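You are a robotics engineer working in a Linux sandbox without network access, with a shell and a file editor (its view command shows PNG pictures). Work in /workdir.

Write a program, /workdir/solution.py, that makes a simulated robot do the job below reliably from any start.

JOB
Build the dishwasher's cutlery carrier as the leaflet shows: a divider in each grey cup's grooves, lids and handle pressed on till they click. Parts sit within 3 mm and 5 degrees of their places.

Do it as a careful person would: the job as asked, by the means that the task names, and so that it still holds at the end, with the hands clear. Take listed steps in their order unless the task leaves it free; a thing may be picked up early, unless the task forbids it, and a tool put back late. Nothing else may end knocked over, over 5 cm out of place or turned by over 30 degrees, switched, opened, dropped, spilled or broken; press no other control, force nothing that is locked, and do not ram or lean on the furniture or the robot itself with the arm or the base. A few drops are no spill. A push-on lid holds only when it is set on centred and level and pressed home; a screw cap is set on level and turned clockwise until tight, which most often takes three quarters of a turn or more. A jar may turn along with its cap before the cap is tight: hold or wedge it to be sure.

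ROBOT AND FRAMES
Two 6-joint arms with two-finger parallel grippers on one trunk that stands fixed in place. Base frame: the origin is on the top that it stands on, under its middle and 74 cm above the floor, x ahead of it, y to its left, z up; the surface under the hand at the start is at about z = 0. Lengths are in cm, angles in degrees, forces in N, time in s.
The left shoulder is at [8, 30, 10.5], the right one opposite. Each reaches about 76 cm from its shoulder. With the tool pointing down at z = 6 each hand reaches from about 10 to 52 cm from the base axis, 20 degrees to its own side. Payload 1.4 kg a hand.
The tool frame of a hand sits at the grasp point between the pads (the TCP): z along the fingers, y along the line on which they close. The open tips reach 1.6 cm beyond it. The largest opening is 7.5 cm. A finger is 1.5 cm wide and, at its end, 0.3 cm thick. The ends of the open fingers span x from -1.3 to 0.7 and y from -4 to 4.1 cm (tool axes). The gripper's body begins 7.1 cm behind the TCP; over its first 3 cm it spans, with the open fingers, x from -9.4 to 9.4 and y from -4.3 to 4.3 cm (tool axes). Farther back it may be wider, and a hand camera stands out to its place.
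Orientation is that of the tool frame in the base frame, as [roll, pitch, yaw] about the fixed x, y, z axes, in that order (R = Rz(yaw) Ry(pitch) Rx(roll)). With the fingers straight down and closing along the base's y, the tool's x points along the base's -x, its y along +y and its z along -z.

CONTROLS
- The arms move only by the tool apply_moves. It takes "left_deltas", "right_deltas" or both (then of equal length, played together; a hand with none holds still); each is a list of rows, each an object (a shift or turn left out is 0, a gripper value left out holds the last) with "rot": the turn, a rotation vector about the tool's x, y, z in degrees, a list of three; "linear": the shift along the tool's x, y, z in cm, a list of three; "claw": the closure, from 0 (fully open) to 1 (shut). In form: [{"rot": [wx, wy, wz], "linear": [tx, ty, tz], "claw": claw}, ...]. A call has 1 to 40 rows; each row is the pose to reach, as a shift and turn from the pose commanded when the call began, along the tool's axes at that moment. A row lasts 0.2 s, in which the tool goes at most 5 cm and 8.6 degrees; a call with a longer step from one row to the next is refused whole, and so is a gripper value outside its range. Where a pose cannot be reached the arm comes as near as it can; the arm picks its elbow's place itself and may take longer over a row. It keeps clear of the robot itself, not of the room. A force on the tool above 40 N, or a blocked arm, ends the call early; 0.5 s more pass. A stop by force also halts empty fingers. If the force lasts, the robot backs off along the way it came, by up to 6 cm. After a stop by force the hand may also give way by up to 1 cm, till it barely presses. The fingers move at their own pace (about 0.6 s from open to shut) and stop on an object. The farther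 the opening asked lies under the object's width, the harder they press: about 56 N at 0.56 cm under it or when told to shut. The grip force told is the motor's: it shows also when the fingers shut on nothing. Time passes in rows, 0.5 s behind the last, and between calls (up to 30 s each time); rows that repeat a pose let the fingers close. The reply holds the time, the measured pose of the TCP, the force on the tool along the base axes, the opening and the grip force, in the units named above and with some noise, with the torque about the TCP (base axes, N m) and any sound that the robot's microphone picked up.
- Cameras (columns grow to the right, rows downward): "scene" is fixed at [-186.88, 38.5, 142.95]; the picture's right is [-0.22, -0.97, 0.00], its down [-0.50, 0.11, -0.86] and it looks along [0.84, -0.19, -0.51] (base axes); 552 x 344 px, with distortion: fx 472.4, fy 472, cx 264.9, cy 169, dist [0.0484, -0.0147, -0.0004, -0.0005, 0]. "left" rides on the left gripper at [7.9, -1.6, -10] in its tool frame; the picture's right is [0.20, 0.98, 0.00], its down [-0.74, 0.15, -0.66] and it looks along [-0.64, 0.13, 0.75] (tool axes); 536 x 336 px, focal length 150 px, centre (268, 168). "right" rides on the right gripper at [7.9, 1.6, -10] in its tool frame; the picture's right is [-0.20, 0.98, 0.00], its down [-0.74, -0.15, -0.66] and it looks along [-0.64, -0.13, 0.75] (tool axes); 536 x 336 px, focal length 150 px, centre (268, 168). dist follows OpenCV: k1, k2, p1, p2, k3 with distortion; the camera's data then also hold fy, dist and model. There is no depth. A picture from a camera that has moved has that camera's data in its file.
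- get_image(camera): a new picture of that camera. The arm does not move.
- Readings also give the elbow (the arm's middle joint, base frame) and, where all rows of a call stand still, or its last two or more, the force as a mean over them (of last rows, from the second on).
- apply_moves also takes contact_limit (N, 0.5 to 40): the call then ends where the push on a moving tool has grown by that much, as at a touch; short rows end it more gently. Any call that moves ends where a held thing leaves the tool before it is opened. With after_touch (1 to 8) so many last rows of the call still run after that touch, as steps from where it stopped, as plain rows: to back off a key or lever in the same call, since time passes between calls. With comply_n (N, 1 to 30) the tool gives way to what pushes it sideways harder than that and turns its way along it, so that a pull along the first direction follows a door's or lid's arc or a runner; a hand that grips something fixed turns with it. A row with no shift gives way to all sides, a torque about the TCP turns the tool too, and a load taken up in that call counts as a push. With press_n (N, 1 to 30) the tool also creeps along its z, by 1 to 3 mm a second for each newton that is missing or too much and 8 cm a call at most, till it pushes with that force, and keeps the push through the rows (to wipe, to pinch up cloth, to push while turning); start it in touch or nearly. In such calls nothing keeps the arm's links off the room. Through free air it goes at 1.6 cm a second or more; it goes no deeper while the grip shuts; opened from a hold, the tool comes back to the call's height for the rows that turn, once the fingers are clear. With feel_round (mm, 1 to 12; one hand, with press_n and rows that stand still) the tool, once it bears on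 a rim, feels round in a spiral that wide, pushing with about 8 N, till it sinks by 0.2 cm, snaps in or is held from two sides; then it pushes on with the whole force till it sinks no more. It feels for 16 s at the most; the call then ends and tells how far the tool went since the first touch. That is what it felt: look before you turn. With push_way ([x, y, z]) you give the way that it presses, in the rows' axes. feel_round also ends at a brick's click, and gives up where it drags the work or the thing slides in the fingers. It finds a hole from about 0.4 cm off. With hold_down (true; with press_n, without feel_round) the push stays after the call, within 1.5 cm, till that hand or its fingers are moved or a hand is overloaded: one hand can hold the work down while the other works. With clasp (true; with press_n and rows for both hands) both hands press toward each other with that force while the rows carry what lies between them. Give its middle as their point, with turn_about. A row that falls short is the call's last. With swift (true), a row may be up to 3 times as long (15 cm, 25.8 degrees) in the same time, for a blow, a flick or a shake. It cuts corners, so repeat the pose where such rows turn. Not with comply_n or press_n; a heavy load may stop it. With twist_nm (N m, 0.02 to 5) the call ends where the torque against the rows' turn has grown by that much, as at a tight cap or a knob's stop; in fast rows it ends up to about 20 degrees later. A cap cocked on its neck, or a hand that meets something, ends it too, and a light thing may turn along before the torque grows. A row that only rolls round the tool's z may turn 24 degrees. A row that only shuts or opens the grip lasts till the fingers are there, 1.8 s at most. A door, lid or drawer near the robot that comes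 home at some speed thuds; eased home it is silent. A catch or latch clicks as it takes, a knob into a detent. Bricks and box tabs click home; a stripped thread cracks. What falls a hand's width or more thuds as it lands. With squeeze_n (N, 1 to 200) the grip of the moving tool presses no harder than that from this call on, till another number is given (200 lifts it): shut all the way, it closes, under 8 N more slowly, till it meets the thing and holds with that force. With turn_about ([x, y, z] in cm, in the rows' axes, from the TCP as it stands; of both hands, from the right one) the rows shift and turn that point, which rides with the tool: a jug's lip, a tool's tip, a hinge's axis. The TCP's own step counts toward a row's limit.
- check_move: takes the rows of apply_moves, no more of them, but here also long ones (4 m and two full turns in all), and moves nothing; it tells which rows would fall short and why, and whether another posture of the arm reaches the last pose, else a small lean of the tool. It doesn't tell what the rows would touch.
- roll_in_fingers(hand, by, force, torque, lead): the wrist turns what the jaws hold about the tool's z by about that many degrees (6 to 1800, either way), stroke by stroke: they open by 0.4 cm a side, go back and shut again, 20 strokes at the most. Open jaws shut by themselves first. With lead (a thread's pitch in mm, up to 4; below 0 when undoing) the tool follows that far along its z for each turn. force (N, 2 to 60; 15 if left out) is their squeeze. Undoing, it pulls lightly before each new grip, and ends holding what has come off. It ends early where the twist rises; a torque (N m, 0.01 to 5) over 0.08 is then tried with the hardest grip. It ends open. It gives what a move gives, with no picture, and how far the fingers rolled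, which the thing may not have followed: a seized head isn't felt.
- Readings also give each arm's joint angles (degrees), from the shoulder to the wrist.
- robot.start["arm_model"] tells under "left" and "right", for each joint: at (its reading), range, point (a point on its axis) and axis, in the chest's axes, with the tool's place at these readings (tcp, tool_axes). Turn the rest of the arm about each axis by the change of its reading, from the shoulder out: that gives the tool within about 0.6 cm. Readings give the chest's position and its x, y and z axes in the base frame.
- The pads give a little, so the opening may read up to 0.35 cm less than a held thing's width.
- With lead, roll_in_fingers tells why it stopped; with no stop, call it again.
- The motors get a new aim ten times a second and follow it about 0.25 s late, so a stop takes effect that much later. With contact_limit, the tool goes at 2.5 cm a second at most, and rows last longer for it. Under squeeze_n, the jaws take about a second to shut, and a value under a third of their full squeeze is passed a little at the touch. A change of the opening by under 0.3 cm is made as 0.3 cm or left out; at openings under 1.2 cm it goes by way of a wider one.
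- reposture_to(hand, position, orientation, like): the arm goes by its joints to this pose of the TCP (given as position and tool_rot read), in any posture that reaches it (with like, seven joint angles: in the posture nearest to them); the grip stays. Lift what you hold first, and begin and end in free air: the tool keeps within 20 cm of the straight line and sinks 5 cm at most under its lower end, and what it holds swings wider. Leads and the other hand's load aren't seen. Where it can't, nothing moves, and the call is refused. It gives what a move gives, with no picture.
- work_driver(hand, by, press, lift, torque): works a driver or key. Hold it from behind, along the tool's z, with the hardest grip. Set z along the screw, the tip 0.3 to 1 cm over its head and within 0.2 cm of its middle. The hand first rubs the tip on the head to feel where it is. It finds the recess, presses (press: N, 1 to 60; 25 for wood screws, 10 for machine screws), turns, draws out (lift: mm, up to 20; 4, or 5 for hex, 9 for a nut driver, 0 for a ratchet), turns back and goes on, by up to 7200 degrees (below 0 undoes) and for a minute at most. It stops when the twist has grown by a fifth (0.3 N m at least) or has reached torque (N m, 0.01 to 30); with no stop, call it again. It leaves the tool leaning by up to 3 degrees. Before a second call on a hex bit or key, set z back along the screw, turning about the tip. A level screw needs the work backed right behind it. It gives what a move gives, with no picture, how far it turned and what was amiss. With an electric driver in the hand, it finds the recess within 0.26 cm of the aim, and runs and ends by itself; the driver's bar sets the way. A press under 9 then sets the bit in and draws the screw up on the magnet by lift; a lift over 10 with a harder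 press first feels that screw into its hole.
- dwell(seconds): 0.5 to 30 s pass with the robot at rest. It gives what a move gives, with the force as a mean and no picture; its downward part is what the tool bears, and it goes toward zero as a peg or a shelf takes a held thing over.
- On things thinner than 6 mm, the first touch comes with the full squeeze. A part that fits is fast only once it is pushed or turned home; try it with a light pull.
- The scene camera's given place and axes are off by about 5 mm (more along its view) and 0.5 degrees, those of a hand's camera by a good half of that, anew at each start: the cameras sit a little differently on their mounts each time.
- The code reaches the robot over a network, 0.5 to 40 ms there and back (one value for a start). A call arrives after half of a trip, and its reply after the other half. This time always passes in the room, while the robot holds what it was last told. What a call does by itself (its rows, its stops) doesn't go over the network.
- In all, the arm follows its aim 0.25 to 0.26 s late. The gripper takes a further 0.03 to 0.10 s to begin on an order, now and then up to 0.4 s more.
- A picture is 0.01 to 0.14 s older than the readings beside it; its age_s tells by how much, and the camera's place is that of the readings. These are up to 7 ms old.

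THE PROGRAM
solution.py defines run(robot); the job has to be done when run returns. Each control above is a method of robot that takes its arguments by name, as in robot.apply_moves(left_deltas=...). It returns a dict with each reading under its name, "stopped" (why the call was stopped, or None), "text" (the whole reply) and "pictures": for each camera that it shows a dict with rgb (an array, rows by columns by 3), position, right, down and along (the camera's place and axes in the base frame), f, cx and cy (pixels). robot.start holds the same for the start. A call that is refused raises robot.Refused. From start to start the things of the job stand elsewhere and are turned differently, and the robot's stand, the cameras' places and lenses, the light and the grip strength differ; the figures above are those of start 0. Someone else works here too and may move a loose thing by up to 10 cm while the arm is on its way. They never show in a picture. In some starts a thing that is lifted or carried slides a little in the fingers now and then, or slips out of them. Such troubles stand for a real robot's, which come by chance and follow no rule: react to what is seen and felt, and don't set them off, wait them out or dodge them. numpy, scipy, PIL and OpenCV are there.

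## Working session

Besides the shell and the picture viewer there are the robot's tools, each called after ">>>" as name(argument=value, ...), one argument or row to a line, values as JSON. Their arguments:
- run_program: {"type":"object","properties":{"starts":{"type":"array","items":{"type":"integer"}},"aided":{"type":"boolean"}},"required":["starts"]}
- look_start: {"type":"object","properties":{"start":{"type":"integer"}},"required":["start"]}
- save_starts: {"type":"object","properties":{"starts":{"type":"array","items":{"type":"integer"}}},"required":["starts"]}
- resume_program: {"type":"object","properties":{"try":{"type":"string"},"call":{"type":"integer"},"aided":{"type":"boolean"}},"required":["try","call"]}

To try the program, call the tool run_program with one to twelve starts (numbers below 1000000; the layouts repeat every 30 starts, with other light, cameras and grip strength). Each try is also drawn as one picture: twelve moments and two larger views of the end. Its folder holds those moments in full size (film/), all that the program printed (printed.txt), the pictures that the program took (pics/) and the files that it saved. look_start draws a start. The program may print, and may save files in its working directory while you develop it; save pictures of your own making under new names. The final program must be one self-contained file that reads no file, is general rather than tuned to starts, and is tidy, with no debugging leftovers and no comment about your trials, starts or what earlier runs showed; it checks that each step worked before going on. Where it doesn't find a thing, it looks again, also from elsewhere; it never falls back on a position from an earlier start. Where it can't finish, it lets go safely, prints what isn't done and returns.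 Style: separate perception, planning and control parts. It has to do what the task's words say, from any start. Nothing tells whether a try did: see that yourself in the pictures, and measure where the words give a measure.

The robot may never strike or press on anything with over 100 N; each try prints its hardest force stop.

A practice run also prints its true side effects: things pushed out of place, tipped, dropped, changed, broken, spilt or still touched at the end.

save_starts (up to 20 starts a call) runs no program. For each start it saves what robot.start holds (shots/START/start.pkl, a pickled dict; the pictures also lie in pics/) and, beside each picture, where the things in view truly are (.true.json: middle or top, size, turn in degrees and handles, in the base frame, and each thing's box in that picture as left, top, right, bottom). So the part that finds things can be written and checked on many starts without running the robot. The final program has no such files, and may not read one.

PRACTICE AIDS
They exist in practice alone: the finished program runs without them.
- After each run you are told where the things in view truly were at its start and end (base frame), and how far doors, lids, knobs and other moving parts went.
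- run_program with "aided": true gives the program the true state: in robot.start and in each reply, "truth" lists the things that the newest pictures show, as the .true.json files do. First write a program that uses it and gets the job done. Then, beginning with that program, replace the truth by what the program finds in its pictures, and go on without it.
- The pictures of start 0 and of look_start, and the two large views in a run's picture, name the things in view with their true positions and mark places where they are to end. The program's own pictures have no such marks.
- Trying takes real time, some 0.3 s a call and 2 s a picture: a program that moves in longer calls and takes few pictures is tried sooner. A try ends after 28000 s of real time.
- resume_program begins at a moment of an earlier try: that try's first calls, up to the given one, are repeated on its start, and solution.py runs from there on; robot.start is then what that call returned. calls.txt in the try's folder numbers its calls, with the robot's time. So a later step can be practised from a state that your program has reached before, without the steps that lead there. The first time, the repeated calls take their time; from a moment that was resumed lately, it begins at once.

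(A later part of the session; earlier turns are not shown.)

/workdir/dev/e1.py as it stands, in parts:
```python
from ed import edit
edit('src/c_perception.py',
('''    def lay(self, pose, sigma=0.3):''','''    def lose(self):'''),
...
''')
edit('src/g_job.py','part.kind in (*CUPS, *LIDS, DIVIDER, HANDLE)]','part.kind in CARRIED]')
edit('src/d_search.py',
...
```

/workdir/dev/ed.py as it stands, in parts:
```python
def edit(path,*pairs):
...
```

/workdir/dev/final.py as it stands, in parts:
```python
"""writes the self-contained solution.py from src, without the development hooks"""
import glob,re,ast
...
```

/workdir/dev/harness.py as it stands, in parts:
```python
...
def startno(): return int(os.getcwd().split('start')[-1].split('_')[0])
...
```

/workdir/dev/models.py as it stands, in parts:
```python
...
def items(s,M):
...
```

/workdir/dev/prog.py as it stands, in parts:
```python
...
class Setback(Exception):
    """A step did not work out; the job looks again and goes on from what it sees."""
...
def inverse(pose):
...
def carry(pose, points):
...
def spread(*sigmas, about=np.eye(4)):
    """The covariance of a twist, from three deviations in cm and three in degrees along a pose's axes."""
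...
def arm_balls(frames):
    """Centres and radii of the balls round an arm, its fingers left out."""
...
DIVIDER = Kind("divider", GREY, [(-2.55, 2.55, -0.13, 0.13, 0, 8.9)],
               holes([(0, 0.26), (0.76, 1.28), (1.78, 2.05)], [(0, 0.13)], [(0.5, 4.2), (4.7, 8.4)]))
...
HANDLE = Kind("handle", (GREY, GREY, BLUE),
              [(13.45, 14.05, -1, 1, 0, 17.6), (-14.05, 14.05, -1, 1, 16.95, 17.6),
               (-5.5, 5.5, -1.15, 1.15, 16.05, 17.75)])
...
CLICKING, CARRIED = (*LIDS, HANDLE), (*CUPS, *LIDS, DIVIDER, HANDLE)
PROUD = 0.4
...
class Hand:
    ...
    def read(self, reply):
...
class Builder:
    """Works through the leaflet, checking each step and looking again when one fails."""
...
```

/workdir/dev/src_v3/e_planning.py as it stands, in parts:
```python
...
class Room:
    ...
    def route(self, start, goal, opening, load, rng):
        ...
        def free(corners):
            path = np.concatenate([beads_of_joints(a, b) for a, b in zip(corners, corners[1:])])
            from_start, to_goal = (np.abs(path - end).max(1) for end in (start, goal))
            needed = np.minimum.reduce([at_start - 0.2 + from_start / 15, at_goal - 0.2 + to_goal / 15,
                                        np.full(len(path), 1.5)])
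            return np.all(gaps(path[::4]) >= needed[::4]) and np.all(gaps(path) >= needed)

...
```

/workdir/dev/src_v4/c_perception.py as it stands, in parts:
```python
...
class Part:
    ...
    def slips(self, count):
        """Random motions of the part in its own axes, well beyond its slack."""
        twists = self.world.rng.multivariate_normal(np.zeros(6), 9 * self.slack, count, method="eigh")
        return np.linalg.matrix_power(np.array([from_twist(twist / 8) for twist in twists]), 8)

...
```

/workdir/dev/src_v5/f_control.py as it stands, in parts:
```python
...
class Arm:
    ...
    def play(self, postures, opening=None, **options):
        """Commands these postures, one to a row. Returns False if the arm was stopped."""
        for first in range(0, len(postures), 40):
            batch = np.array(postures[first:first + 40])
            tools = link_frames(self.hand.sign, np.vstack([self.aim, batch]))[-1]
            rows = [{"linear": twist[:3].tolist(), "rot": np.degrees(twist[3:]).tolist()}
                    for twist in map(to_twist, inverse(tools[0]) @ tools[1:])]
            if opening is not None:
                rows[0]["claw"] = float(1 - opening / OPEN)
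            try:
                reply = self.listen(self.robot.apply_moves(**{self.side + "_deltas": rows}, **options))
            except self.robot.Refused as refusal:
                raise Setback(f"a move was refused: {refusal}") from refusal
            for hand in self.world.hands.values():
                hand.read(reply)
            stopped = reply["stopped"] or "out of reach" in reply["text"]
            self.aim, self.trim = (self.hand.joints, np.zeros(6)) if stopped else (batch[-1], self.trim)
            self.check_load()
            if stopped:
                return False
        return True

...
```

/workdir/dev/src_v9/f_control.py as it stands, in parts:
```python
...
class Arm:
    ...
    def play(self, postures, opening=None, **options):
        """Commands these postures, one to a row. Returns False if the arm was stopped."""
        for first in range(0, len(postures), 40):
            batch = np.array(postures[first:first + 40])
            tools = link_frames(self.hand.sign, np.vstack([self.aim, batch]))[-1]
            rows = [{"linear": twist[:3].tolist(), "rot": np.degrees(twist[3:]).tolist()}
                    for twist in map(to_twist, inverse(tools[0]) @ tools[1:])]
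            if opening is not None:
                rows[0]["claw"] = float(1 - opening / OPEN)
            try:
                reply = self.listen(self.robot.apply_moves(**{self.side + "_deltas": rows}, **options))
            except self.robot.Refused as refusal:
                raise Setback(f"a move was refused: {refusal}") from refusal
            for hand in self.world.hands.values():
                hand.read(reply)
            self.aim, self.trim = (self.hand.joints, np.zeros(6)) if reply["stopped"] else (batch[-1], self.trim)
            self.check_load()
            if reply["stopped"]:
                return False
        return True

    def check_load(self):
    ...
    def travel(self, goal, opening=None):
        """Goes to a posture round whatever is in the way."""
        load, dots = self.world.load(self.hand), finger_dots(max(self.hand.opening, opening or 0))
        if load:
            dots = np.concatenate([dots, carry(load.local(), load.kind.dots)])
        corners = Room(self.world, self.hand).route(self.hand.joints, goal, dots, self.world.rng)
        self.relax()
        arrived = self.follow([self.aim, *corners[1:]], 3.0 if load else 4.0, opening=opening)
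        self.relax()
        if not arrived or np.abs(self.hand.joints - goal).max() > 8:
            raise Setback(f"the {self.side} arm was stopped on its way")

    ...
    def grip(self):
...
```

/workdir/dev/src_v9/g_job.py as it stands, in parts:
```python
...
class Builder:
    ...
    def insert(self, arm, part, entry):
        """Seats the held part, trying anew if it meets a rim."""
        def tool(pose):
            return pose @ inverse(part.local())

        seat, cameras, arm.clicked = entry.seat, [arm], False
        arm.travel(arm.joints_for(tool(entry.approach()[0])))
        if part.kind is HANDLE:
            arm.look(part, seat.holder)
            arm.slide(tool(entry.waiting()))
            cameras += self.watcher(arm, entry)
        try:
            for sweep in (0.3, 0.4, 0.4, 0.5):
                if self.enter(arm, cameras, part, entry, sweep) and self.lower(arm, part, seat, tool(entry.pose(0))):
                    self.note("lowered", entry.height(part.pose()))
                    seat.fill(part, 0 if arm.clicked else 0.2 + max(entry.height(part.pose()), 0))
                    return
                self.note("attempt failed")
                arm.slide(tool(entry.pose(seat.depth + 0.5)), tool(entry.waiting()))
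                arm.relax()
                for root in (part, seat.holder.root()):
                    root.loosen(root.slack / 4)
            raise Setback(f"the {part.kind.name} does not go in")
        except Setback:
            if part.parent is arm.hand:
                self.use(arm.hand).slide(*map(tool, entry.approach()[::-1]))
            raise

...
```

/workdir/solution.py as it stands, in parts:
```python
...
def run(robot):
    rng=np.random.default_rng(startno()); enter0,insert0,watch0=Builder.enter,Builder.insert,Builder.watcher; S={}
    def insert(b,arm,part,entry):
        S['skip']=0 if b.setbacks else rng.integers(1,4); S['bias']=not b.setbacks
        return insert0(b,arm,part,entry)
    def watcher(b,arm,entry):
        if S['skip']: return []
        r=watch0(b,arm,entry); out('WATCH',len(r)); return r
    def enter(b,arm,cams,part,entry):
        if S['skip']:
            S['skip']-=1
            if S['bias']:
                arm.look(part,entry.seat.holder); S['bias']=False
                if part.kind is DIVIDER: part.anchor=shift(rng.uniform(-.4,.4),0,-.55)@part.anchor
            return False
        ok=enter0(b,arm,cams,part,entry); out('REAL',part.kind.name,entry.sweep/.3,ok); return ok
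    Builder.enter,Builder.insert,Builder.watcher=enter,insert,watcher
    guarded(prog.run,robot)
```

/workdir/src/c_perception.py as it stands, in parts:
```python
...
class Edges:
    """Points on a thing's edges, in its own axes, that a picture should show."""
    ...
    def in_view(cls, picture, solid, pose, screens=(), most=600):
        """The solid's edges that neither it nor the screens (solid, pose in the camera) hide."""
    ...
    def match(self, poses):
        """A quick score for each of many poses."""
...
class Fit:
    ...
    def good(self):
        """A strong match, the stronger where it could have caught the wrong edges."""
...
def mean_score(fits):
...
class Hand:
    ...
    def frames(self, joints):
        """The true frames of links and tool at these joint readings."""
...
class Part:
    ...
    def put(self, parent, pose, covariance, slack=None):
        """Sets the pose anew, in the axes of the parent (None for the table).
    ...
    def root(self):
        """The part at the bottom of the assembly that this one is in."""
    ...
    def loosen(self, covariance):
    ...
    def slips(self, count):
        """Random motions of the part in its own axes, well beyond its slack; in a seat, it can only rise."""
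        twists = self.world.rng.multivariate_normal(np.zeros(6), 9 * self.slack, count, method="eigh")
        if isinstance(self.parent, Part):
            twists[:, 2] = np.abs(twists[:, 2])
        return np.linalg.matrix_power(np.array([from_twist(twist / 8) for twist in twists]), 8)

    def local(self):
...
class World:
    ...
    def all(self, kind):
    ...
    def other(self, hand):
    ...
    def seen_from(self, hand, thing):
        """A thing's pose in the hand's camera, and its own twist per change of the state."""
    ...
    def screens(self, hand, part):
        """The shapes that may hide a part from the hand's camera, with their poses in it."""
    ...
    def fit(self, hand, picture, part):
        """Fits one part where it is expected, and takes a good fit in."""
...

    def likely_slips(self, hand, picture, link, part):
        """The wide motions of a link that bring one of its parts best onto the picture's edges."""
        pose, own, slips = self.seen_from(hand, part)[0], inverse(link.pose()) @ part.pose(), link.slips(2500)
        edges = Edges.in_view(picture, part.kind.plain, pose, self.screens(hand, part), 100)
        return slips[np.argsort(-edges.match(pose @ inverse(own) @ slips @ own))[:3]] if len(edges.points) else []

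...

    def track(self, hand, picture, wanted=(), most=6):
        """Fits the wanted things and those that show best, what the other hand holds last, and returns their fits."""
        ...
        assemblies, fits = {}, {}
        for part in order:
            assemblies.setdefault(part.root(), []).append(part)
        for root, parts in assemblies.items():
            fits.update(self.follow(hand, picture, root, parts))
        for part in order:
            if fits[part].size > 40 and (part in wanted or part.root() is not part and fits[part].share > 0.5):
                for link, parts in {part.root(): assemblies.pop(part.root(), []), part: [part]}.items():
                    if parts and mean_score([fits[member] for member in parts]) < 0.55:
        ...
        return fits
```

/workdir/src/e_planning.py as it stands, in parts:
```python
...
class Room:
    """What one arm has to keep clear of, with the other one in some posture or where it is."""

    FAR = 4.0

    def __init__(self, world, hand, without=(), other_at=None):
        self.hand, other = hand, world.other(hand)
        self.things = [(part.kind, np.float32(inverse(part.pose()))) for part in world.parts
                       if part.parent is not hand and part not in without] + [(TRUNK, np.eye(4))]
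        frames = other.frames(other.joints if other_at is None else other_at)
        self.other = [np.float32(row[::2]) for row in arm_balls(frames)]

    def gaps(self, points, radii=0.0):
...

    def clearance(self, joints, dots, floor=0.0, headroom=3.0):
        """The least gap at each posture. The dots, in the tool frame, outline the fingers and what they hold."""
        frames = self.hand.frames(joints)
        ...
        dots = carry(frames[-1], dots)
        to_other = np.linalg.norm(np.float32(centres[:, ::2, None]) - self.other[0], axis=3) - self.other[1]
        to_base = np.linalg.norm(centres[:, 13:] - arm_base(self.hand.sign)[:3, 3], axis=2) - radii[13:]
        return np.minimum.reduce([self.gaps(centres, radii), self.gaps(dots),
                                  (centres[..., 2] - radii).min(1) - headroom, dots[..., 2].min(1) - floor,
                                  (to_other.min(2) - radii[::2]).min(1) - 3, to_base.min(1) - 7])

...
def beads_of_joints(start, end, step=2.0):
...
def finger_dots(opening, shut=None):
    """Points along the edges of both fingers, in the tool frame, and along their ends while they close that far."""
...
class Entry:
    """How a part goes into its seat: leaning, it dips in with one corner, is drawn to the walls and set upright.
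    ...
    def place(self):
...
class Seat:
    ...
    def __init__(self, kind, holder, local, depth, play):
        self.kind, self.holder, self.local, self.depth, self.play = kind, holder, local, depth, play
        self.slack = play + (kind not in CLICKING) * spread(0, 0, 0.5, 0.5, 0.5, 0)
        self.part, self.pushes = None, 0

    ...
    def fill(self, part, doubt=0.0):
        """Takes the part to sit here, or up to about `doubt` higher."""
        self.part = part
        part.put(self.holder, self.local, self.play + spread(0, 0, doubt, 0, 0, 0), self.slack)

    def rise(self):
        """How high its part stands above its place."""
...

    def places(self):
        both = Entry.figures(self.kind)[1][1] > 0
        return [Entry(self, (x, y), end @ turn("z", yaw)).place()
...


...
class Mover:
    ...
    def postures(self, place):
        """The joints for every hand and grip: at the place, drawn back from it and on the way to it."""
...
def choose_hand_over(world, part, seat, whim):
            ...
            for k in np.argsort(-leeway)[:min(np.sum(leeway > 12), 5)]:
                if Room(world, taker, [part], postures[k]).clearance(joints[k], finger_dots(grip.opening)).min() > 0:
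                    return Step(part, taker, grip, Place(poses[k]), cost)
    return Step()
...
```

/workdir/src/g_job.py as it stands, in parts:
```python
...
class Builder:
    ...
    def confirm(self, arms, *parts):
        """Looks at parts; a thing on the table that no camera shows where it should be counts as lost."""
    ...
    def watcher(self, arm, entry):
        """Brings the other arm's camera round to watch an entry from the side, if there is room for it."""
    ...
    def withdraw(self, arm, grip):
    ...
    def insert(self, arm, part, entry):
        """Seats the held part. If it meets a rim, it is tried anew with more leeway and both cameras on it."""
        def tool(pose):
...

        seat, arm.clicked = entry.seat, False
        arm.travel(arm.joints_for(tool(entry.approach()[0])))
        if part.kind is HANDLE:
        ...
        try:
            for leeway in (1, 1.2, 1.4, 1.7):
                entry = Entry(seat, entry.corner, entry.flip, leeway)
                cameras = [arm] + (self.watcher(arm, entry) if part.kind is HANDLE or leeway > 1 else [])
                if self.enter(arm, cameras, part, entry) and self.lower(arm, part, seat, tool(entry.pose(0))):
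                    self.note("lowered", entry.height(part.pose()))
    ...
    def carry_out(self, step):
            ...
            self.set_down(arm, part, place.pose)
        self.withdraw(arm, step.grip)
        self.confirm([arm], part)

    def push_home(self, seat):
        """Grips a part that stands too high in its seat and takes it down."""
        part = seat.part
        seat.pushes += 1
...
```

```bash
cd /workdir; cp -r src dev/src_v10; python3 - <<'F'
import sys; sys.path.insert(0,'dev'); from ed import edit
edit('src/c_perception.py',
'''        """Random motions of the part in its own axes, well beyond its slack; in a seat, it can only rise."""
        twists = self.world.rng.multivariate_normal(np.zeros(6), 9 * self.slack, count, method="eigh")
        if isinstance(self.parent, Part):
            twists[:, 2] = np.abs(twists[:, 2])
''','''        """Random motions of the part in its own axes, well beyond its slack."""
        twists = self.world.rng.multivariate_normal(np.zeros(6), 9 * self.slack, count, method="eigh")
''',
('    def likely_slips(self, hand, picture, link, part):','    def track(self'),
'''    def likely_slips(self, hand, picture, root, part):
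        """The wide motions of an assembly that bring one of its parts best onto the picture's edges."""
        pose, own, slips = self.seen_from(hand, part)[0], inverse(root.pose()) @ part.pose(), root.slips(2500)
        edges = Edges.in_view(picture, part.kind.plain, pose, self.screens(hand, part), 100)
        return slips[np.argsort(-edges.match(pose @ inverse(own) @ slips @ own))[:3]] if len(edges.points) else []

    def follow(self, hand, picture, root, parts, widely=False):
        """Fits the parts of an assembly: where it is expected or, if that suits them all clearly better, shifted."""
        def moment():
            return self.state.copy(), self.covariance.copy(), root.anchor

        def outcome(handicap):
            fits = {part: self.fit(hand, picture, part) for part in parts}
            rating = mean_score(fits.values()) - handicap
            shown = root.parent is hand or any(fit.good() for fit in fits.values())
            if not handicap or shown and rating > 0.42:
                outcomes.append((rating, fits, moment()))
            self.state, self.covariance, root.anchor = start[0].copy(), start[1].copy(), start[2]

        start, outcomes = moment(), []
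        outcome(0)
        plain_to_see = [part for part, fit in outcomes[0][1].items() if fit.share > 0.25]
        if plain_to_see and widely:
            for slip in self.likely_slips(hand, picture, root, plain_to_see[0]):
                root.put(root.parent, root.local() @ slip, root.slack / 2, root.slack)
                outcome(0.08 if root.parent is hand else 0.12)
        elif plain_to_see and outcomes[0][0] < 0.7:
            root.loosen(root.slack)
            outcome(0.05)
        _, fits, (self.state, self.covariance, root.anchor) = max(outcomes, key=lambda result: result[0])
        return fits

''',
'''        for part in order:
            if fits[part].size > 40 and (part in wanted or part.root() is not part and fits[part].share > 0.5):
                for link, parts in {part.root(): assemblies.pop(part.root(), []), part: [part]}.items():
                    if parts and mean_score([fits[member] for member in parts]) < 0.55:
                        fits.update(self.follow(hand, picture, link, parts, widely=True))
''','''        for root, parts in assemblies.items():
            telling = [part for part in parts if part in wanted or part is not root and fits[part].share > 0.5]
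            if any(fits[part].size > 40 for part in telling) and mean_score([fits[part] for part in parts]) < 0.55:
                fits.update(self.follow(hand, picture, root, parts, widely=True))
''')
edit('src/e_planning.py',
'''    FAR = 4.0

    def __init__(self, world, hand, without=(), other_at=None):
        self.hand, other = hand, world.other(hand)
''','''    FAR, SLIM = 4.0, -1.5

    def __init__(self, world, hand, without=(), other_at=None, berth=3.0):
        self.hand, other, self.berth = hand, world.other(hand), berth
''',
'''        self.other = [np.float32(row[::2]) for row in arm_balls(frames)]
''','''        (centres, radii), fingers = arm_balls(frames), carry(frames[-1], finger_dots(other.opening)[::5])
        self.other = np.r_[centres, fingers], np.r_[radii, np.full(len(fingers), self.SLIM)]
''',
'''    def clearance(self, joints''','''    def to_other(self, points, radii):
        """How far the balls of each row stay outside the berth round the other arm. Fingers need less of it."""
        (centres, sizes), radii = self.other, np.broadcast_to(radii, points.shape[1])
        gaps, reach = np.full(points.shape[:2], self.FAR), self.FAR + self.berth + sizes.max() + radii[:, None]
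        near = np.nonzero(((points > centres.min(0) - reach) & (points < centres.max(0) + reach)).all(2))
        gaps[near] = (cdist(points[near], centres) - sizes).min(1) - radii[near[1]] - self.berth
        return gaps.min(1)

    def clearance(self, joints''',
'''        to_other = np.linalg.norm(np.float32(centres[:, ::2, None]) - self.other[0], axis=3) - self.other[1]
''','',
'''                                  (centres[..., 2] - radii).min(1) - headroom, dots[..., 2].min(1) - floor,
                                  (to_other.min(2) - radii[::2]).min(1) - 3, to_base.min(1) - 7])''',
'''                                  self.to_other(centres, radii), self.to_other(dots[:, ::5], self.SLIM),
                                  (centres[..., 2] - radii).min(1) - headroom, dots[..., 2].min(1) - floor,
                                  to_base.min(1) - 7])''',
'''        self.slack = play + (kind not in CLICKING) * spread(0, 0, 0.5, 0.5, 0.5, 0)
''','',
'''        part.put(self.holder, self.local, self.play + spread(0, 0, doubt, 0, 0, 0), self.slack)
''','''        part.put(self.holder, self.local, self.play + spread(0, 0, doubt, 0, 0, 0))
''',
'''    def places(self):
        both''','''    def accept(self):
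        """Takes its part to rest on the bottom, unless it was seen to stand proud."""
        if self.rise() < PROUD:
            self.fill(self.part)

    def places(self):
        both''',
'''                if Room(world, taker, [part], postures[k]).clearance(joints[k], finger_dots(grip.opening)).min() > 0:
''','''                room = Room(world, taker, [part], postures[k], berth=2.0)
                if room.clearance(joints[k], finger_dots(grip.opening)).min() > 0:
''')
edit('src/f_control.py',
'''            self.aim, self.trim = (self.hand.joints, np.zeros(6)) if reply["stopped"] else (batch[-1], self.trim)
            self.check_load()
            if reply["stopped"]:
''','''            stopped = reply["stopped"] or "out of reach" in reply["text"]
            self.aim, self.trim = (self.hand.joints, np.zeros(6)) if stopped else (batch[-1], self.trim)
            self.check_load()
            if stopped:
''',
'''        """Goes to a posture round whatever is in the way."""''','''        """Goes to a posture round whatever is in the way; if it is stopped, it backs off the way it came."""''',
'''            raise Setback(f"the {self.side} arm was stopped on its way")''','''            path = np.concatenate([beads_of_joints(a, b) for a, b in zip(corners, corners[1:])])
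            self.follow([self.aim, *path[np.abs(path - self.hand.joints).max(1).argmin()::-1][:12]])
            raise Setback(f"the {self.side} arm was stopped on its way")''')
edit('src/g_job.py',
'''        """Seats the held part. If it meets a rim, it is tried anew with more leeway and both cameras on it."""''',
'''        """Seats the held part. If it meets a rim, it is tried anew with more leeway."""''',
'''        seat, arm.clicked = entry.seat, False
''','''        seat, cameras, arm.clicked = entry.seat, [arm], False
''',
'''            for leeway in (1, 1.2, 1.4, 1.7):
                entry = Entry(seat, entry.corner, entry.flip, leeway)
                cameras = [arm] + (self.watcher(arm, entry) if part.kind is HANDLE or leeway > 1 else [])
''','''            for attempt, leeway in enumerate((1, 1.2, 1.4, 1.2)):
                entry = Entry(seat, entry.corner, entry.flip, leeway)
                if (part.kind, attempt) in ((HANDLE, 0), (DIVIDER, 1)):
                    cameras += self.watcher(arm, entry)
''',
'''        self.withdraw(arm, step.grip)
        self.confirm([arm], part)

    def push_home''','''        self.withdraw(arm, step.grip)
        self.confirm([arm], part)
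        if place.entry:
            place.entry.seat.accept()

    def push_home''',
'''                self.withdraw(arm, step.grip)
            self.confirm([arm], part)
''','''                self.withdraw(arm, step.grip)
            self.confirm([arm], part)
            seat.accept()
''')
F
python3 dev/build.py; cat dev/ed.py; sed -n 1,40p dev/t_plan.py; cat dev/t_routes.py
```

```text
def edit(path,*pairs):
    path='/workdir/'+path; s=open(path).read()
    for a,b in zip(pairs[::2],pairs[1::2]):
        if isinstance(a,tuple):
            assert s.count(a[0])==1,(path,'start',s.count(a[0]),a[0]); i=s.index(a[0]); j=s.index(a[1],i+1) if a[1] else len(s); s=s[:i]+b+s[j:]
        else:
            assert s.count(a)==1,(path,s.count(a),a); s=s.replace(a,b)
    open(path,'w').write(s)
from t_feat import *
def seeded(s):
    class R: start=pickle.load(open(f'/workdir/shots/{s}/start.pkl','rb'))
    b=Builder(R); T=things(s); place_truth(b.world,T)
    for t in T:
        if 'leaflet' in t['name']: b.world.missing()[0].lay(on_table(*t['centre'][:2],t['yaw']%180)@shift(0,9.6,0)@turn('x',30))
    for h in b.arms: h.assume(parked_joints(h.sign))
    return b
if __name__=='__main__':
 for s in eval(sys.argv[1]):
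    b=seeded(s); txt=['']; t0=time.time()
    def pitch(g): return np.degrees(np.arccos(-g.pose[2,2]))*np.sign(-g.pose[2,0]*-1)
    def carry_out(m):
        if m.place.entry:
            seat=m.place.entry.seat; txt[0]+=' %s'%f'{m.hand.side[0]}{pitch(m.grip):+.0f}/{m.cost:.1f}'.ljust(9); m.part.put(seat.holder,seat.local,seat.play); seat.part=m.part
        else: txt[0]+=f' ({m.hand.side[0]}>{m.place.pose[0,3]:.0f},{m.place.pose[1,3]:.0f})'; m.part.lay(m.place.pose)
    def haul(m):
        p=m.place.pose@inverse(m.part.pose())@b.frame.pose(); o=b.frame.pose(); txt[0]+=f' [{m.hand.side[0]}{m.cost:.0f} {o[0,3]:.0f},{o[1,3]:.0f},{heading(o)%180:.0f}>{p[0,3]:.0f},{p[1,3]:.0f},{heading(p)%180:.0f}]'; b.frame.lay(p)
    def seek(root,seat=None): root.lay(on_table(30,25,0)); txt[0]+=' ?'
    b.carry_out,b.haul,b.seek=carry_out,haul,seek
    for n in range(25):
        try:
            if not b.advance(): break
        except Setback as e:
            seat=b.next_seat(); p=[p for p in b.world.stock if p.kind is seat.kind and all(p is not o.part for o in b.seats)][0]
            p.put(seat.holder,seat.local,seat.play); seat.part=p; txt[0]+=' --------'
    print('%2d'%s,txt[0],'%.0fs'%(time.time()-t0),flush=True)
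from harness import *
C=pickle.load(open(sys.argv[1],'rb')); seeds=int(sys.argv[2]); bad={}; T=[]; L=[]
only=set(pickle.load(open(sys.argv[3],'rb'))) if len(sys.argv)>3 else None; hard=[]
for k,(tag,d,side,start,goal,dots) in enumerate(C):
    if only is not None and k not in only: continue
    d=dict(d); d['cov']=np.eye(len(d['state'])); w=restore(d); h=w.hands[side]; room=Room(w,h); worst=0
    for seed in range(seeds):
        t0=time.process_time()
        try: r=room.route(start,goal,dots,np.random.default_rng(seed)); L.append(sum(effort(a,b) for a,b in zip(r,r[1:])))
        except Setback: bad[tag]=bad.get(tag,0)+1
        T.append(time.process_time()-t0); worst=max(worst,T[-1])
    if worst>1.2: hard.append(k)
if only is None: pickle.dump(hard,open(sys.argv[1]+'.hard','wb'))
print(len(T),'routes; cpu mean %.2f max %.1f; effort %.0f'%(np.mean(T),max(T),np.mean(L)),len(hard),'hard; failed',sum(bad.values()),bad)
```

```bash
cd /workdir/dev; (timeout 550 python3 t_routes.py ra.pkl 3 ra.pkl.hard > /tmp/r.txt 2>&1 &); timeout 550 python3 t_plan.py "range(0,30,3)" 2>&1 | cut -c1-230; cat /tmp/r.txt
```

```text
 0  l-17/1.6  r-17/1.8  r-30/3.6  (r>16,14) r-17/1.6  r-17/2.0  r-17/2.1  r-17/2.5  r-17/2.0  r-17/2.2  r-17/2.5  r-17/3.1  r-24/2.6  6s
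 3  r-17/1.6  r-17/2.8  (l>24,8) r-17/1.7  (l>22,10) r-17/3.0  r-17/2.1  r-17/2.4  [r2 18,-16,86>22,-10,86] r-17/2.5  r-17/2.1  r-17/2.2  (r>36,-22) r-17/2.0  r-17/3.7  r-24/2.6  10s
 6  l-17/1.5  r-17/1.8  (l>16,10) r-17/1.6  r-24/3.8  r-17/2.1  r-17/2.2  r-17/3.4  r-17/2.2  r-17/2.4  r-17/2.8  r-17/4.2  r-30/3.2  6s
 9  r-17/1.7  r-30/2.9  r-30/3.6  (l>16,4) r-10/1.9  r-17/2.6  r-24/3.4  [r2 21,-15,90>22,-10,86] r-10/4.1  r-17/2.0  r-17/2.2  r-17/4.0  r-17/3.2  r-24/2.7  7s
12  r-17/1.4  r-17/1.7  r-17/1.8  r-17/1.4  [r2 29,-30,89>22,-10,86] r-24/2.4  r-17/2.4  r-17/2.8  r-17/2.2  r-17/2.3  r-17/2.5  r-17/2.7  r-30/3.7  7s
15  r-17/1.6  r-17/2.3  (l>16,0) r-17/1.6  r-30/2.7  r-17/2.2  r-17/2.4  [r1 26,-15,90>22,-10,86] r-17/2.3  r-17/1.9  r-17/2.2  r-17/3.8  r-24/3.6  r-24/2.6  8s
18  l-17/1.4  l-17/1.8  r-17/2.2  l-24/4.3  r-30/4.3  r-24/2.8  r-17/2.9  l-17/2.2  l-17/2.4  l-30/2.7  l-24/3.9  r-30/2.7  4s
21  r-17/1.6  r-17/2.5  (l>30,0) r-17/1.1  r-24/2.4  r-24/4.1  [r2 26,-22,100>22,-10,86] r-17/2.3  r-17/2.6  r-17/2.2  r-17/2.3  r-17/2.6  r-17/3.6  r-30/3.1  8s
24  r-17/1.2  r-17/1.3  r-0/3.4   r-17/2.2  [r2 26,-30,90>22,-10,86] r-17/2.3  r-17/2.3  r-17/2.7  r-17/2.1  r-17/2.3  r-17/2.5  r-17/3.1  r-36/7.0  7s
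27  r-17/1.3  r-30/3.1  (l>18,4) r-17/1.5  r-17/2.3  r-17/2.4  [l2 22,-20,95>22,-10,86] r-17/2.4  r-17/3.6  r-17/2.0  r-17/2.2  r-17/2.4  r-17/3.3  r-24/2.9  7s
42 routes; cpu mean 0.78 max 1.6; effort 122 2 hard; failed 0 {}
```

```bash
cd /workdir; python3 - <<'F'
s=open('solution.py').read()
s=s.replace("    Builder.enter,Builder.insert,Builder.watcher=enter,insert,watcher\n","    if startno() in (55,107,104,72): Builder.enter,Builder.insert,Builder.watcher=enter,insert,watcher\n")
s=s.replace("        if S['skip']: return []\n","")
s=s.replace("rng.integers(1,4)","rng.integers(1,3)")
open('solution.py','w').write(s); open('dev/stress_stub.py','w').write(s)
F
cat solution.py
```

```text
import sys; sys.path.insert(0,'/workdir/dev')
from harness import *
CFG['calls']=1
def run(robot):
    rng=np.random.default_rng(startno()); enter0,insert0,watch0=Builder.enter,Builder.insert,Builder.watcher; S={}
    def insert(b,arm,part,entry):
        S['skip']=0 if b.setbacks else rng.integers(1,3); S['bias']=not b.setbacks
        return insert0(b,arm,part,entry)
    def watcher(b,arm,entry):
        r=watch0(b,arm,entry); out('WATCH',len(r)); return r
    def enter(b,arm,cams,part,entry):
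        if S['skip']:
            S['skip']-=1
            if S['bias']:
                arm.look(part,entry.seat.holder); S['bias']=False
                if part.kind is DIVIDER: part.anchor=shift(rng.uniform(-.4,.4),0,-.55)@part.anchor
            return False
        ok=enter0(b,arm,cams,part,entry); out('REAL',part.kind.name,entry.sweep/.3,ok); return ok
    if startno() in (55,107,104,72): Builder.enter,Builder.insert,Builder.watcher=enter,insert,watcher
    guarded(prog.run,robot)
```

>>> run_program(
  starts=[55,107,104,72,77,86,101,110],
  aided=true,
)

```text
start 55: the program ran to its end; ended at 639 s after 388 calls; force stops 0; side effects: none; picture: runs/025_start55/film.png
truly, at the start (base frame, cm): carrier frame middle [25.9, -20.0, 1.8], turned -90.0 degrees; cutlery cup middle [1.7, -15.2, 5.0], turned 26.0 degrees; divider middle [29.5, -45.2, 5.7], turned 0.0 degrees; cutlery cup middle [49.3, 16.1, 5.0], turned 91.0 degrees; divider middle [37.3, -45.2, 5.7], turned 0.0 degrees; cutlery cup middle [12.5, 12.5, 5.0], turned 29.0 degrees; divider middle [45.1, -45.2, 5.7], turned 0.0 degrees; small-parts cup middle [44.3, 2.4, 5.0], turned 78.0 degrees; slotted lid middle [40.1, -35.3, 1.3], turned 76.0 degrees; slotted lid middle [39.1, -16.6, 1.3], turned 91.0 degrees; slotted lid middle [43.3, -24.8, 1.3], turned -101.0 degrees; mesh lid middle [44.5, -6.9, 1.3], turned -77.0 degrees; carrier handle middle [28.7, -53.2, 10.1], turned -1.0 degrees; cold handle middle [38.9, 34.0, 1.3], turned -35.0 degrees; hot handle middle [38.9, 24.0, 1.3], turned -70.0 degrees; dome nut middle [46.4, 29.0, 1.1], turned -90.0 degrees
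truly, at the end (base frame, cm): carrier frame middle [22.9, -10.2, 1.8], turned -94.0 degrees; cutlery cup middle [23.1, -7.1, 5.4], turned -95.0 degrees; divider middle [23.1, -7.1, 5.2], turned 85.0 degrees; cutlery cup middle [22.7, -13.3, 5.4], turned -95.0 degrees; divider middle [22.7, -13.3, 5.2], turned 85.0 degrees; cutlery cup middle [23.7, -0.9, 5.4], turned -94.0 degrees; divider middle [23.7, -0.9, 5.2], turned 85.0 degrees; small-parts cup middle [22.2, -19.5, 5.4], turned 86.0 degrees; slotted lid middle [22.7, -13.3, 11.1], turned 85.0 degrees; slotted lid middle [23.7, -0.9, 11.1], turned 85.0 degrees; slotted lid middle [23.1, -7.1, 11.1], turned -95.0 degrees; mesh lid middle [22.2, -19.5, 11.1], turned -94.0 degrees; carrier handle middle [22.9, -10.2, 9.3], turned 86.0 degrees; bonnet nut middle [22.4, 33.5, 0.8], turned -90.0 degrees; bell cover middle [29.9, 33.5, 1.4], turned -90.0 degrees; bonnet nut middle [22.4, 25.0, 0.8], turned -90.0 degrees
The carrier is built.
calls 388 sim 638.7 real 1256 cpu 101

start 107: the program ran to its end; ended at 826 s after 491 calls; force stops 0; side effects: none; picture: runs/025_start107/film.png
truly, at the start (base frame, cm): carrier frame middle [22.6, -14.5, 1.8], turned 100.0 degrees; cutlery cup middle [34.0, 12.3, 5.0], turned -74.0 degrees; cutlery cup middle [40.1, 23.1, 5.0], turned -10.0 degrees; divider middle [25.6, -35.8, 5.7], turned -1.0 degrees; cutlery cup middle [22.7, 22.5, 5.0], turned 77.0 degrees; divider middle [33.4, -35.9, 5.7], turned -1.0 degrees; small-parts cup middle [53.7, 12.2, 5.0], turned 128.0 degrees; slotted lid middle [37.3, -25.3, 1.3], turned -82.0 degrees; slotted lid middle [39.5, -6.2, 1.3], turned -76.0 degrees; slotted lid middle [40.1, -15.3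, 1.3], turned -80.0 degrees; mesh lid middle [39.9, 2.9, 1.3], turned -87.0 degrees; carrier handle middle [34.7, -44.9, 10.1], turned -6.0 degrees; hot handle middle [38.9, 34.0, 1.3], turned -70.0 degrees; bell cover middle [29.9, 35.0, 1.4], turned -90.0 degrees; dome nut middle [46.4, 39.0, 1.1], turned -90.0 degrees; cold handle middle [38.9, 44.0, 1.3], turned -35.0 degrees
truly, at the end (base frame, cm): carrier frame middle [21.2, -10.0, 1.8], turned 86.0 degrees; cutlery cup middle [21.4, -6.9, 5.4], turned -94.0 degrees; divider middle [21.1, -13.2, 5.2], turned -94.0 degrees; cutlery cup middle [21.9, -0.8, 5.4], turned -94.0 degrees; divider middle [21.4, -6.9, 5.2], turned 86.0 degrees; cutlery cup middle [21.1, -13.2, 5.4], turned 86.0 degrees; divider middle [21.9, -0.8, 5.2], turned 86.0 degrees; small-parts cup middle [20.6, -19.3, 5.4], turned 86.0 degrees; slotted lid middle [21.4, -6.9, 11.1], turned 86.0 degrees; slotted lid middle [21.9, -0.8, 11.1], turned -94.0 degrees; slotted lid middle [21.1, -13.2, 11.1], turned -94.0 degrees; mesh lid middle [20.6, -19.3, 11.1], turned -94.0 degrees; carrier handle middle [21.2, -10.0, 9.3], turned 86.0 degrees; bonnet nut middle [22.4, 35.0, 0.8], turned -90.0 degrees; bell cover middle [29.9, 35.0, 1.4], turned -90.0 degrees; bonnet nut middle [22.4, 43.5, 0.8], turned -90.0 degrees
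Setback: the green cup is not where it was
Setback: no way to seat a divider
Setback: the divider does not go in
The carrier is built.
calls 491 sim 825.9 real 1546 cpu 125

start 104: the program ran to its end; ended at 613 s after 390 calls; force stops 0; side effects: none; picture: runs/025_start104/film.png
truly, at the start (base frame, cm): carrier frame middle [22.9, -12.8, 1.8], turned 62.0 degrees; cutlery cup middle [27.7, 15.8, 5.0], turned 173.0 degrees; divider middle [28.5, -34.7, 5.7], turned 2.0 degrees; cutlery cup middle [40.7, 22.4, 5.0], turned -87.0 degrees; divider middle [36.3, -34.4, 5.7], turned 2.0 degrees; cutlery cup middle [15.4, 20.5, 5.0], turned -166.0 degrees; divider middle [44.1, -34.1, 5.7], turned 2.0 degrees; small-parts cup middle [42.4, 12.6, 5.0], turned 110.0 degrees; slotted lid middle [41.6, -24.4, 1.3], turned -82.0 degrees; slotted lid middle [43.2, -6.2, 1.3], turned -86.0 degrees; slotted lid middle [42.5, -15.6, 1.3], turned -85.0 degrees; mesh lid middle [41.1, 1.6, 1.3], turned -89.0 degrees; carrier handle middle [33.3, -45.1, 10.1], turned 3.0 degrees; bell cover middle [29.9, 35.0, 1.4], turned -90.0 degrees; divider stand middle [36.3, -34.4, 1.5], turned 2.0 degrees; hot handle middle [38.9, 34.0, 1.3], turned -70.0 degrees
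truly, at the end (base frame, cm): carrier frame middle [22.7, -12.8, 1.8], turned 61.0 degrees; cutlery cup middle [24.1, -10.0, 5.4], turned 62.0 degrees; divider middle [21.2, -15.4, 5.2], turned 61.0 degrees; cutlery cup middle [27.1, -4.6, 5.4], turned -119.0 degrees; divider middle [24.1, -10.0, 5.2], turned 61.0 degrees; cutlery cup middle [21.2, -15.5, 5.4], turned -119.0 degrees; divider middle [27.1, -4.6, 5.2], turned 61.0 degrees; small-parts cup middle [18.2, -21.0, 5.4], turned 62.0 degrees; slotted lid middle [21.2, -15.5, 11.1], turned -119.0 degrees; slotted lid middle [24.1, -10.0, 11.1], turned -119.0 degrees; slotted lid middle [27.1, -4.6, 11.1], turned -119.0 degrees; mesh lid middle [18.2, -21.0, 11.1], turned -118.0 degrees; carrier handle middle [22.7, -12.8, 9.3], turned 62.0 degrees; bonnet nut middle [22.4, 35.0, 0.8], turned -90.0 degrees; bell cover middle [29.9, 35.0, 1.4], turned -90.0 degrees; bonnet nut middle [22.4, 43.5, 0.8], turned -90.0 degrees
The carrier is built.
calls 390 sim 612.6 real 1231 cpu 90

start 72: the program ran to its end; ended at 640 s after 380 calls; force stops 0; side effects: none; picture: runs/025_start72/film.png
truly, at the start (base frame, cm): carrier frame middle [29.4, -30.1, 1.8], turned -91.0 degrees; cutlery cup middle [9.9, -13.3, 5.0], turned 145.0 degrees; divider middle [26.6, -53.5, 5.7], turned 0.0 degrees; cutlery cup middle [35.3, -7.9, 5.0], turned 5.0 degrees; divider middle [34.4, -53.5, 5.7], turned 0.0 degrees; cutlery cup middle [22.6, -7.5, 5.0], turned 39.0 degrees; divider middle [42.2, -53.5, 5.7], turned 0.0 degrees; small-parts cup middle [15.5, 5.4, 5.0], turned 123.0 degrees; slotted lid middle [44.4, -45.0, 1.3], turned -96.0 degrees; slotted lid middle [43.2, -26.7, 1.3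], turned -95.0 degrees; slotted lid middle [43.8, -36.5, 1.3], turned -86.0 degrees; mesh lid middle [47.3, -10.8, 1.3], turned 5.0 degrees; carrier handle middle [31.2, -62.3, 10.1], turned -3.0 degrees; cold handle middle [38.9, 24.0, 1.3], turned -35.0 degrees; bell cover middle [29.9, 23.5, 1.4], turned -90.0 degrees; dome nut middle [46.4, 19.0, 1.1], turned -90.0 degrees
truly, at the end (base frame, cm): carrier frame middle [23.1, -10.4, 1.8], turned -92.0 degrees; cutlery cup middle [23.4, -1.0, 5.4], turned 88.0 degrees; divider middle [23.1, -13.4, 5.2], turned 88.0 degrees; cutlery cup middle [23.2, -7.2, 5.4], turned -92.0 degrees; divider middle [23.3, -7.2, 5.2], turned 88.0 degrees; cutlery cup middle [23.0, -13.4, 5.4], turned -92.0 degrees; divider middle [23.4, -1.0, 5.2], turned 88.0 degrees; small-parts cup middle [22.8, -19.7, 5.4], turned 88.0 degrees; slotted lid middle [23.0, -13.4, 11.1], turned 88.0 degrees; slotted lid middle [23.4, -1.0, 11.1], turned -92.0 degrees; slotted lid middle [23.2, -7.2, 11.1], turned 88.0 degrees; mesh lid middle [22.8, -19.7, 11.1], turned 88.0 degrees; carrier handle middle [23.1, -10.4, 9.3], turned 88.0 degrees; faucet base middle [35.4, 46.0, 6.3], turned -90.0 degrees; bell cover middle [29.9, 23.5, 1.4], turned -90.0 degrees; divider stand middle [34.4, -53.5, 1.5], turned 0.0 degrees
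The carrier is built.
calls 380 sim 640.1 real 1236 cpu 89

start 77: the program ran to its end; ended at 630 s after 385 calls; force stops 0; side effects: none; picture: runs/025_start77/film.png
truly, at the start (base frame, cm): carrier frame middle [22.6, -14.5, 1.8], turned 100.0 degrees; cutlery cup middle [34.0, 12.3, 5.0], turned -74.0 degrees; cutlery cup middle [40.1, 23.1, 5.0], turned -10.0 degrees; divider middle [25.6, -35.8, 5.7], turned -1.0 degrees; cutlery cup middle [22.7, 22.5, 5.0], turned 77.0 degrees; divider middle [33.4, -35.9, 5.7], turned -1.0 degrees; small-parts cup middle [53.7, 12.2, 5.0], turned 128.0 degrees; slotted lid middle [37.3, -25.3, 1.3], turned -82.0 degrees; slotted lid middle [39.5, -6.2, 1.3], turned -76.0 degrees; slotted lid middle [40.1, -15.3, 1.3], turned -80.0 degrees; mesh lid middle [39.9, 2.9, 1.3], turned -87.0 degrees; carrier handle middle [34.7, -44.9, 10.1], turned -6.0 degrees; hot handle middle [38.9, 34.0, 1.3], turned -70.0 degrees; bell cover middle [29.9, 35.0, 1.4], turned -90.0 degrees; dome nut middle [46.4, 39.0, 1.1], turned -90.0 degrees; cold handle middle [38.9, 44.0, 1.3], turned -35.0 degrees
truly, at the end (base frame, cm): carrier frame middle [21.0, -10.2, 1.8], turned 87.0 degrees; cutlery cup middle [21.1, -7.1, 5.4], turned -93.0 degrees; divider middle [20.8, -13.4, 5.2], turned -92.0 degrees; cutlery cup middle [21.4, -0.8, 5.4], turned -93.0 degrees; divider middle [21.0, -7.0, 5.2], turned 87.0 degrees; cutlery cup middle [20.9, -13.3, 5.4], turned 87.0 degrees; divider middle [21.4, -0.8, 5.2], turned 87.0 degrees; small-parts cup middle [20.5, -19.5, 5.4], turned 87.0 degrees; slotted lid middle [21.1, -7.1, 11.1], turned 87.0 degrees; slotted lid middle [21.4, -0.8, 11.1], turned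 -93.0 degrees; slotted lid middle [20.9, -13.3, 11.1], turned -93.0 degrees; mesh lid middle [20.5, -19.5, 11.1], turned -93.0 degrees; carrier handle middle [21.0, -10.2, 9.3], turned 87.0 degrees; bonnet nut middle [22.4, 35.0, 0.8], turned -90.0 degrees; bell cover middle [29.9, 35.0, 1.4], turned -90.0 degrees; bonnet nut middle [22.4, 43.5, 0.8], turned -90.0 degrees
Setback: no way to seat a divider
The carrier is built.
calls 385 sim 629.8 real 1218 cpu 94

start 86: the program ran to its end; ended at 573 s after 331 calls; force stops 0; side effects: none; picture: runs/025_start86/film.png
truly, at the start (base frame, cm): carrier frame middle [24.0, -29.1, 1.8], turned -83.0 degrees; cutlery cup middle [13.4, -7.3, 5.0], turned -75.0 degrees; divider middle [13.9, -50.1, 5.7], turned -10.0 degrees; cutlery cup middle [56.0, -2.5, 5.0], turned -64.0 degrees; divider middle [21.6, -51.4, 5.7], turned -10.0 degrees; cutlery cup middle [30.3, -6.6, 5.0], turned 89.0 degrees; divider middle [29.3, -52.7, 5.7], turned -10.0 degrees; small-parts cup middle [41.7, -7.7, 5.0], turned -78.0 degrees; slotted lid middle [41.6, -50.1, 1.3], turned -77.0 degrees; slotted lid middle [43.2, -26.2, 1.3], turned -76.0 degrees; slotted lid middle [41.5, -40.0, 1.3], turned -112.0 degrees; mesh lid middle [42.7, -16.8, 1.3], turned -92.0 degrees; carrier handle middle [35.2, -64.9, 10.1], turned -8.0 degrees; cold handle middle [38.9, 24.0, 1.3], turned -35.0 degrees; bell cover middle [29.9, 23.5, 1.4], turned -90.0 degrees; dome nut middle [46.4, 19.0, 1.1], turned -90.0 degrees
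truly, at the end (base frame, cm): carrier frame middle [22.7, -10.6, 1.8], turned -92.0 degrees; cutlery cup middle [22.8, -7.4, 5.4], turned -92.0 degrees; divider middle [22.6, -13.7, 5.2], turned 87.0 degrees; cutlery cup middle [22.6, -13.7, 5.4], turned -93.0 degrees; divider middle [22.8, -7.4, 5.2], turned 88.0 degrees; cutlery cup middle [23.1, -1.2, 5.4], turned 88.0 degrees; divider middle [23.1, -1.2, 5.2], turned 88.0 degrees; small-parts cup middle [22.4, -19.9, 5.4], turned -92.0 degrees; slotted lid middle [23.1, -1.2, 11.1], turned 88.0 degrees; slotted lid middle [22.6, -13.7, 11.1], turned 87.0 degrees; slotted lid middle [22.8, -7.4, 11.1], turned -92.0 degrees; mesh lid middle [22.4, -19.9, 11.1], turned -92.0 degrees; carrier handle middle [22.7, -10.6, 9.3], turned 88.0 degrees; faucet base middle [35.4, 46.0, 6.3], turned -90.0 degrees; divider stand middle [21.6, -51.3, 1.5], turned -10.0 degrees; bell cover middle [29.9, 23.5, 1.4], turned -90.0 degrees
The carrier is built.
calls 331 sim 572.9 real 1134 cpu 82

start 101: the program ran to its end; ended at 583 s after 359 calls; force stops 0; side effects: none; picture: runs/025_start101/film.png
truly, at the start (base frame, cm): carrier frame middle [22.5, -9.7, 1.8], turned -98.0 degrees; cutlery cup middle [12.5, 13.7, 5.0], turned -3.0 degrees; divider middle [26.6, -33.5, 5.7], turned 0.0 degrees; cutlery cup middle [56.5, 17.6, 5.0], turned 95.0 degrees; divider middle [34.4, -33.5, 5.7], turned 0.0 degrees; cutlery cup middle [26.5, 20.8, 5.0], turned -7.0 degrees; divider middle [42.2, -33.3, 5.7], turned 0.0 degrees; small-parts cup middle [36.2, 12.2, 5.0], turned -94.0 degrees; slotted lid middle [40.3, -24.8, 1.3], turned -105.0 degrees; slotted lid middle [36.6, -4.3, 1.3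], turned -88.0 degrees; slotted lid middle [40.2, -15.3, 1.3], turned -90.0 degrees; mesh lid middle [36.6, 3.8, 1.3], turned 90.0 degrees; carrier handle middle [33.9, -41.6, 10.1], turned 0.0 degrees; hot handle middle [38.9, 34.0, 1.3], turned -70.0 degrees; divider stand middle [34.4, -33.5, 1.5], turned 0.0 degrees; bell cover middle [29.9, 35.0, 1.4], turned -90.0 degrees
truly, at the end (base frame, cm): carrier frame middle [22.6, -9.4, 1.8], turned -99.0 degrees; cutlery cup middle [24.0, -0.1, 5.4], turned 81.0 degrees; divider middle [22.1, -12.4, 5.2], turned 81.0 degrees; cutlery cup middle [22.2, -12.4, 5.4], turned -99.0 degrees; divider middle [23.1, -6.3, 5.2], turned 81.0 degrees; cutlery cup middle [23.1, -6.3, 5.4], turned -98.0 degrees; divider middle [24.0, -0.1, 5.2], turned 81.0 degrees; small-parts cup middle [21.2, -18.6, 5.4], turned -99.0 degrees; slotted lid middle [23.1, -6.3, 11.1], turned -99.0 degrees; slotted lid middle [24.0, -0.1, 11.1], turned -99.0 degrees; slotted lid middle [22.2, -12.4, 11.1], turned -99.0 degrees; mesh lid middle [21.2, -18.6, 11.1], turned 81.0 degrees; carrier handle middle [22.6, -9.4, 9.3], turned 82.0 degrees; bonnet nut middle [22.4, 35.0, 0.8], turned -90.0 degrees; bonnet nut middle [22.4, 43.5, 0.8], turned -90.0 degrees; bell cover middle [29.9, 35.0, 1.4], turned -90.0 degrees
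The carrier is built.
calls 359 sim 582.8 real 1186 cpu 88

start 110: the program ran to its end; ended at 585 s after 356 calls; force stops 0; side effects: none; picture: runs/025_start110/film.png
truly, at the start (base frame, cm): carrier frame middle [16.0, -8.4, 1.8], turned 85.0 degrees; cutlery cup middle [20.9, 13.6, 5.0], turned -103.0 degrees; divider middle [22.0, -29.7, 5.7], turned 3.0 degrees; cutlery cup middle [41.1, 25.1, 5.0], turned -85.0 degrees; divider middle [29.8, -29.2, 5.7], turned 3.0 degrees; cutlery cup middle [19.5, 28.6, 5.0], turned 92.0 degrees; divider middle [37.6, -28.8, 5.7], turned 3.0 degrees; small-parts cup middle [46.3, 11.1, 5.0], turned 175.0 degrees; slotted lid middle [30.7, -17.7, 1.3], turned -153.0 degrees; slotted lid middle [26.9, 2.8, 1.3], turned 4.0 degrees; slotted lid middle [42.6, -13.9, 1.3], turned 77.0 degrees; mesh lid middle [39.8, -1.9, 1.3], turned -101.0 degrees; carrier handle middle [39.9, -43.0, 10.1], turned -4.0 degrees; hot handle middle [38.9, 34.0, 1.3], turned -70.0 degrees; divider stand middle [29.8, -29.2, 1.5], turned 3.0 degrees; bell cover middle [29.9, 35.0, 1.4], turned -90.0 degrees
truly, at the end (base frame, cm): carrier frame middle [16.0, -8.2, 1.8], turned 85.0 degrees; cutlery cup middle [16.2, -5.1, 5.4], turned -95.0 degrees; divider middle [15.8, -11.3, 5.2], turned 85.0 degrees; cutlery cup middle [16.7, 1.1, 5.4], turned -95.0 degrees; divider middle [16.2, -5.0, 5.2], turned 86.0 degrees; cutlery cup middle [15.8, -11.3, 5.4], turned 85.0 degrees; divider middle [16.7, 1.2, 5.2], turned 85.0 degrees; small-parts cup middle [15.2, -17.5, 5.4], turned -95.0 degrees; slotted lid middle [16.2, -5.1, 11.1], turned -95.0 degrees; slotted lid middle [15.8, -11.3, 11.1], turned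 86.0 degrees; slotted lid middle [16.7, 1.1, 11.1], turned 85.0 degrees; mesh lid middle [15.2, -17.5, 11.1], turned -94.0 degrees; carrier handle middle [16.0, -8.2, 9.3], turned 86.0 degrees; bonnet nut middle [22.4, 35.0, 0.8], turned -90.0 degrees; bell cover middle [29.9, 35.0, 1.4], turned -90.0 degrees; bonnet nut middle [22.4, 43.5, 0.8], turned -90.0 degrees
The carrier is built.
calls 356 sim 584.5 real 1165 cpu 91
```

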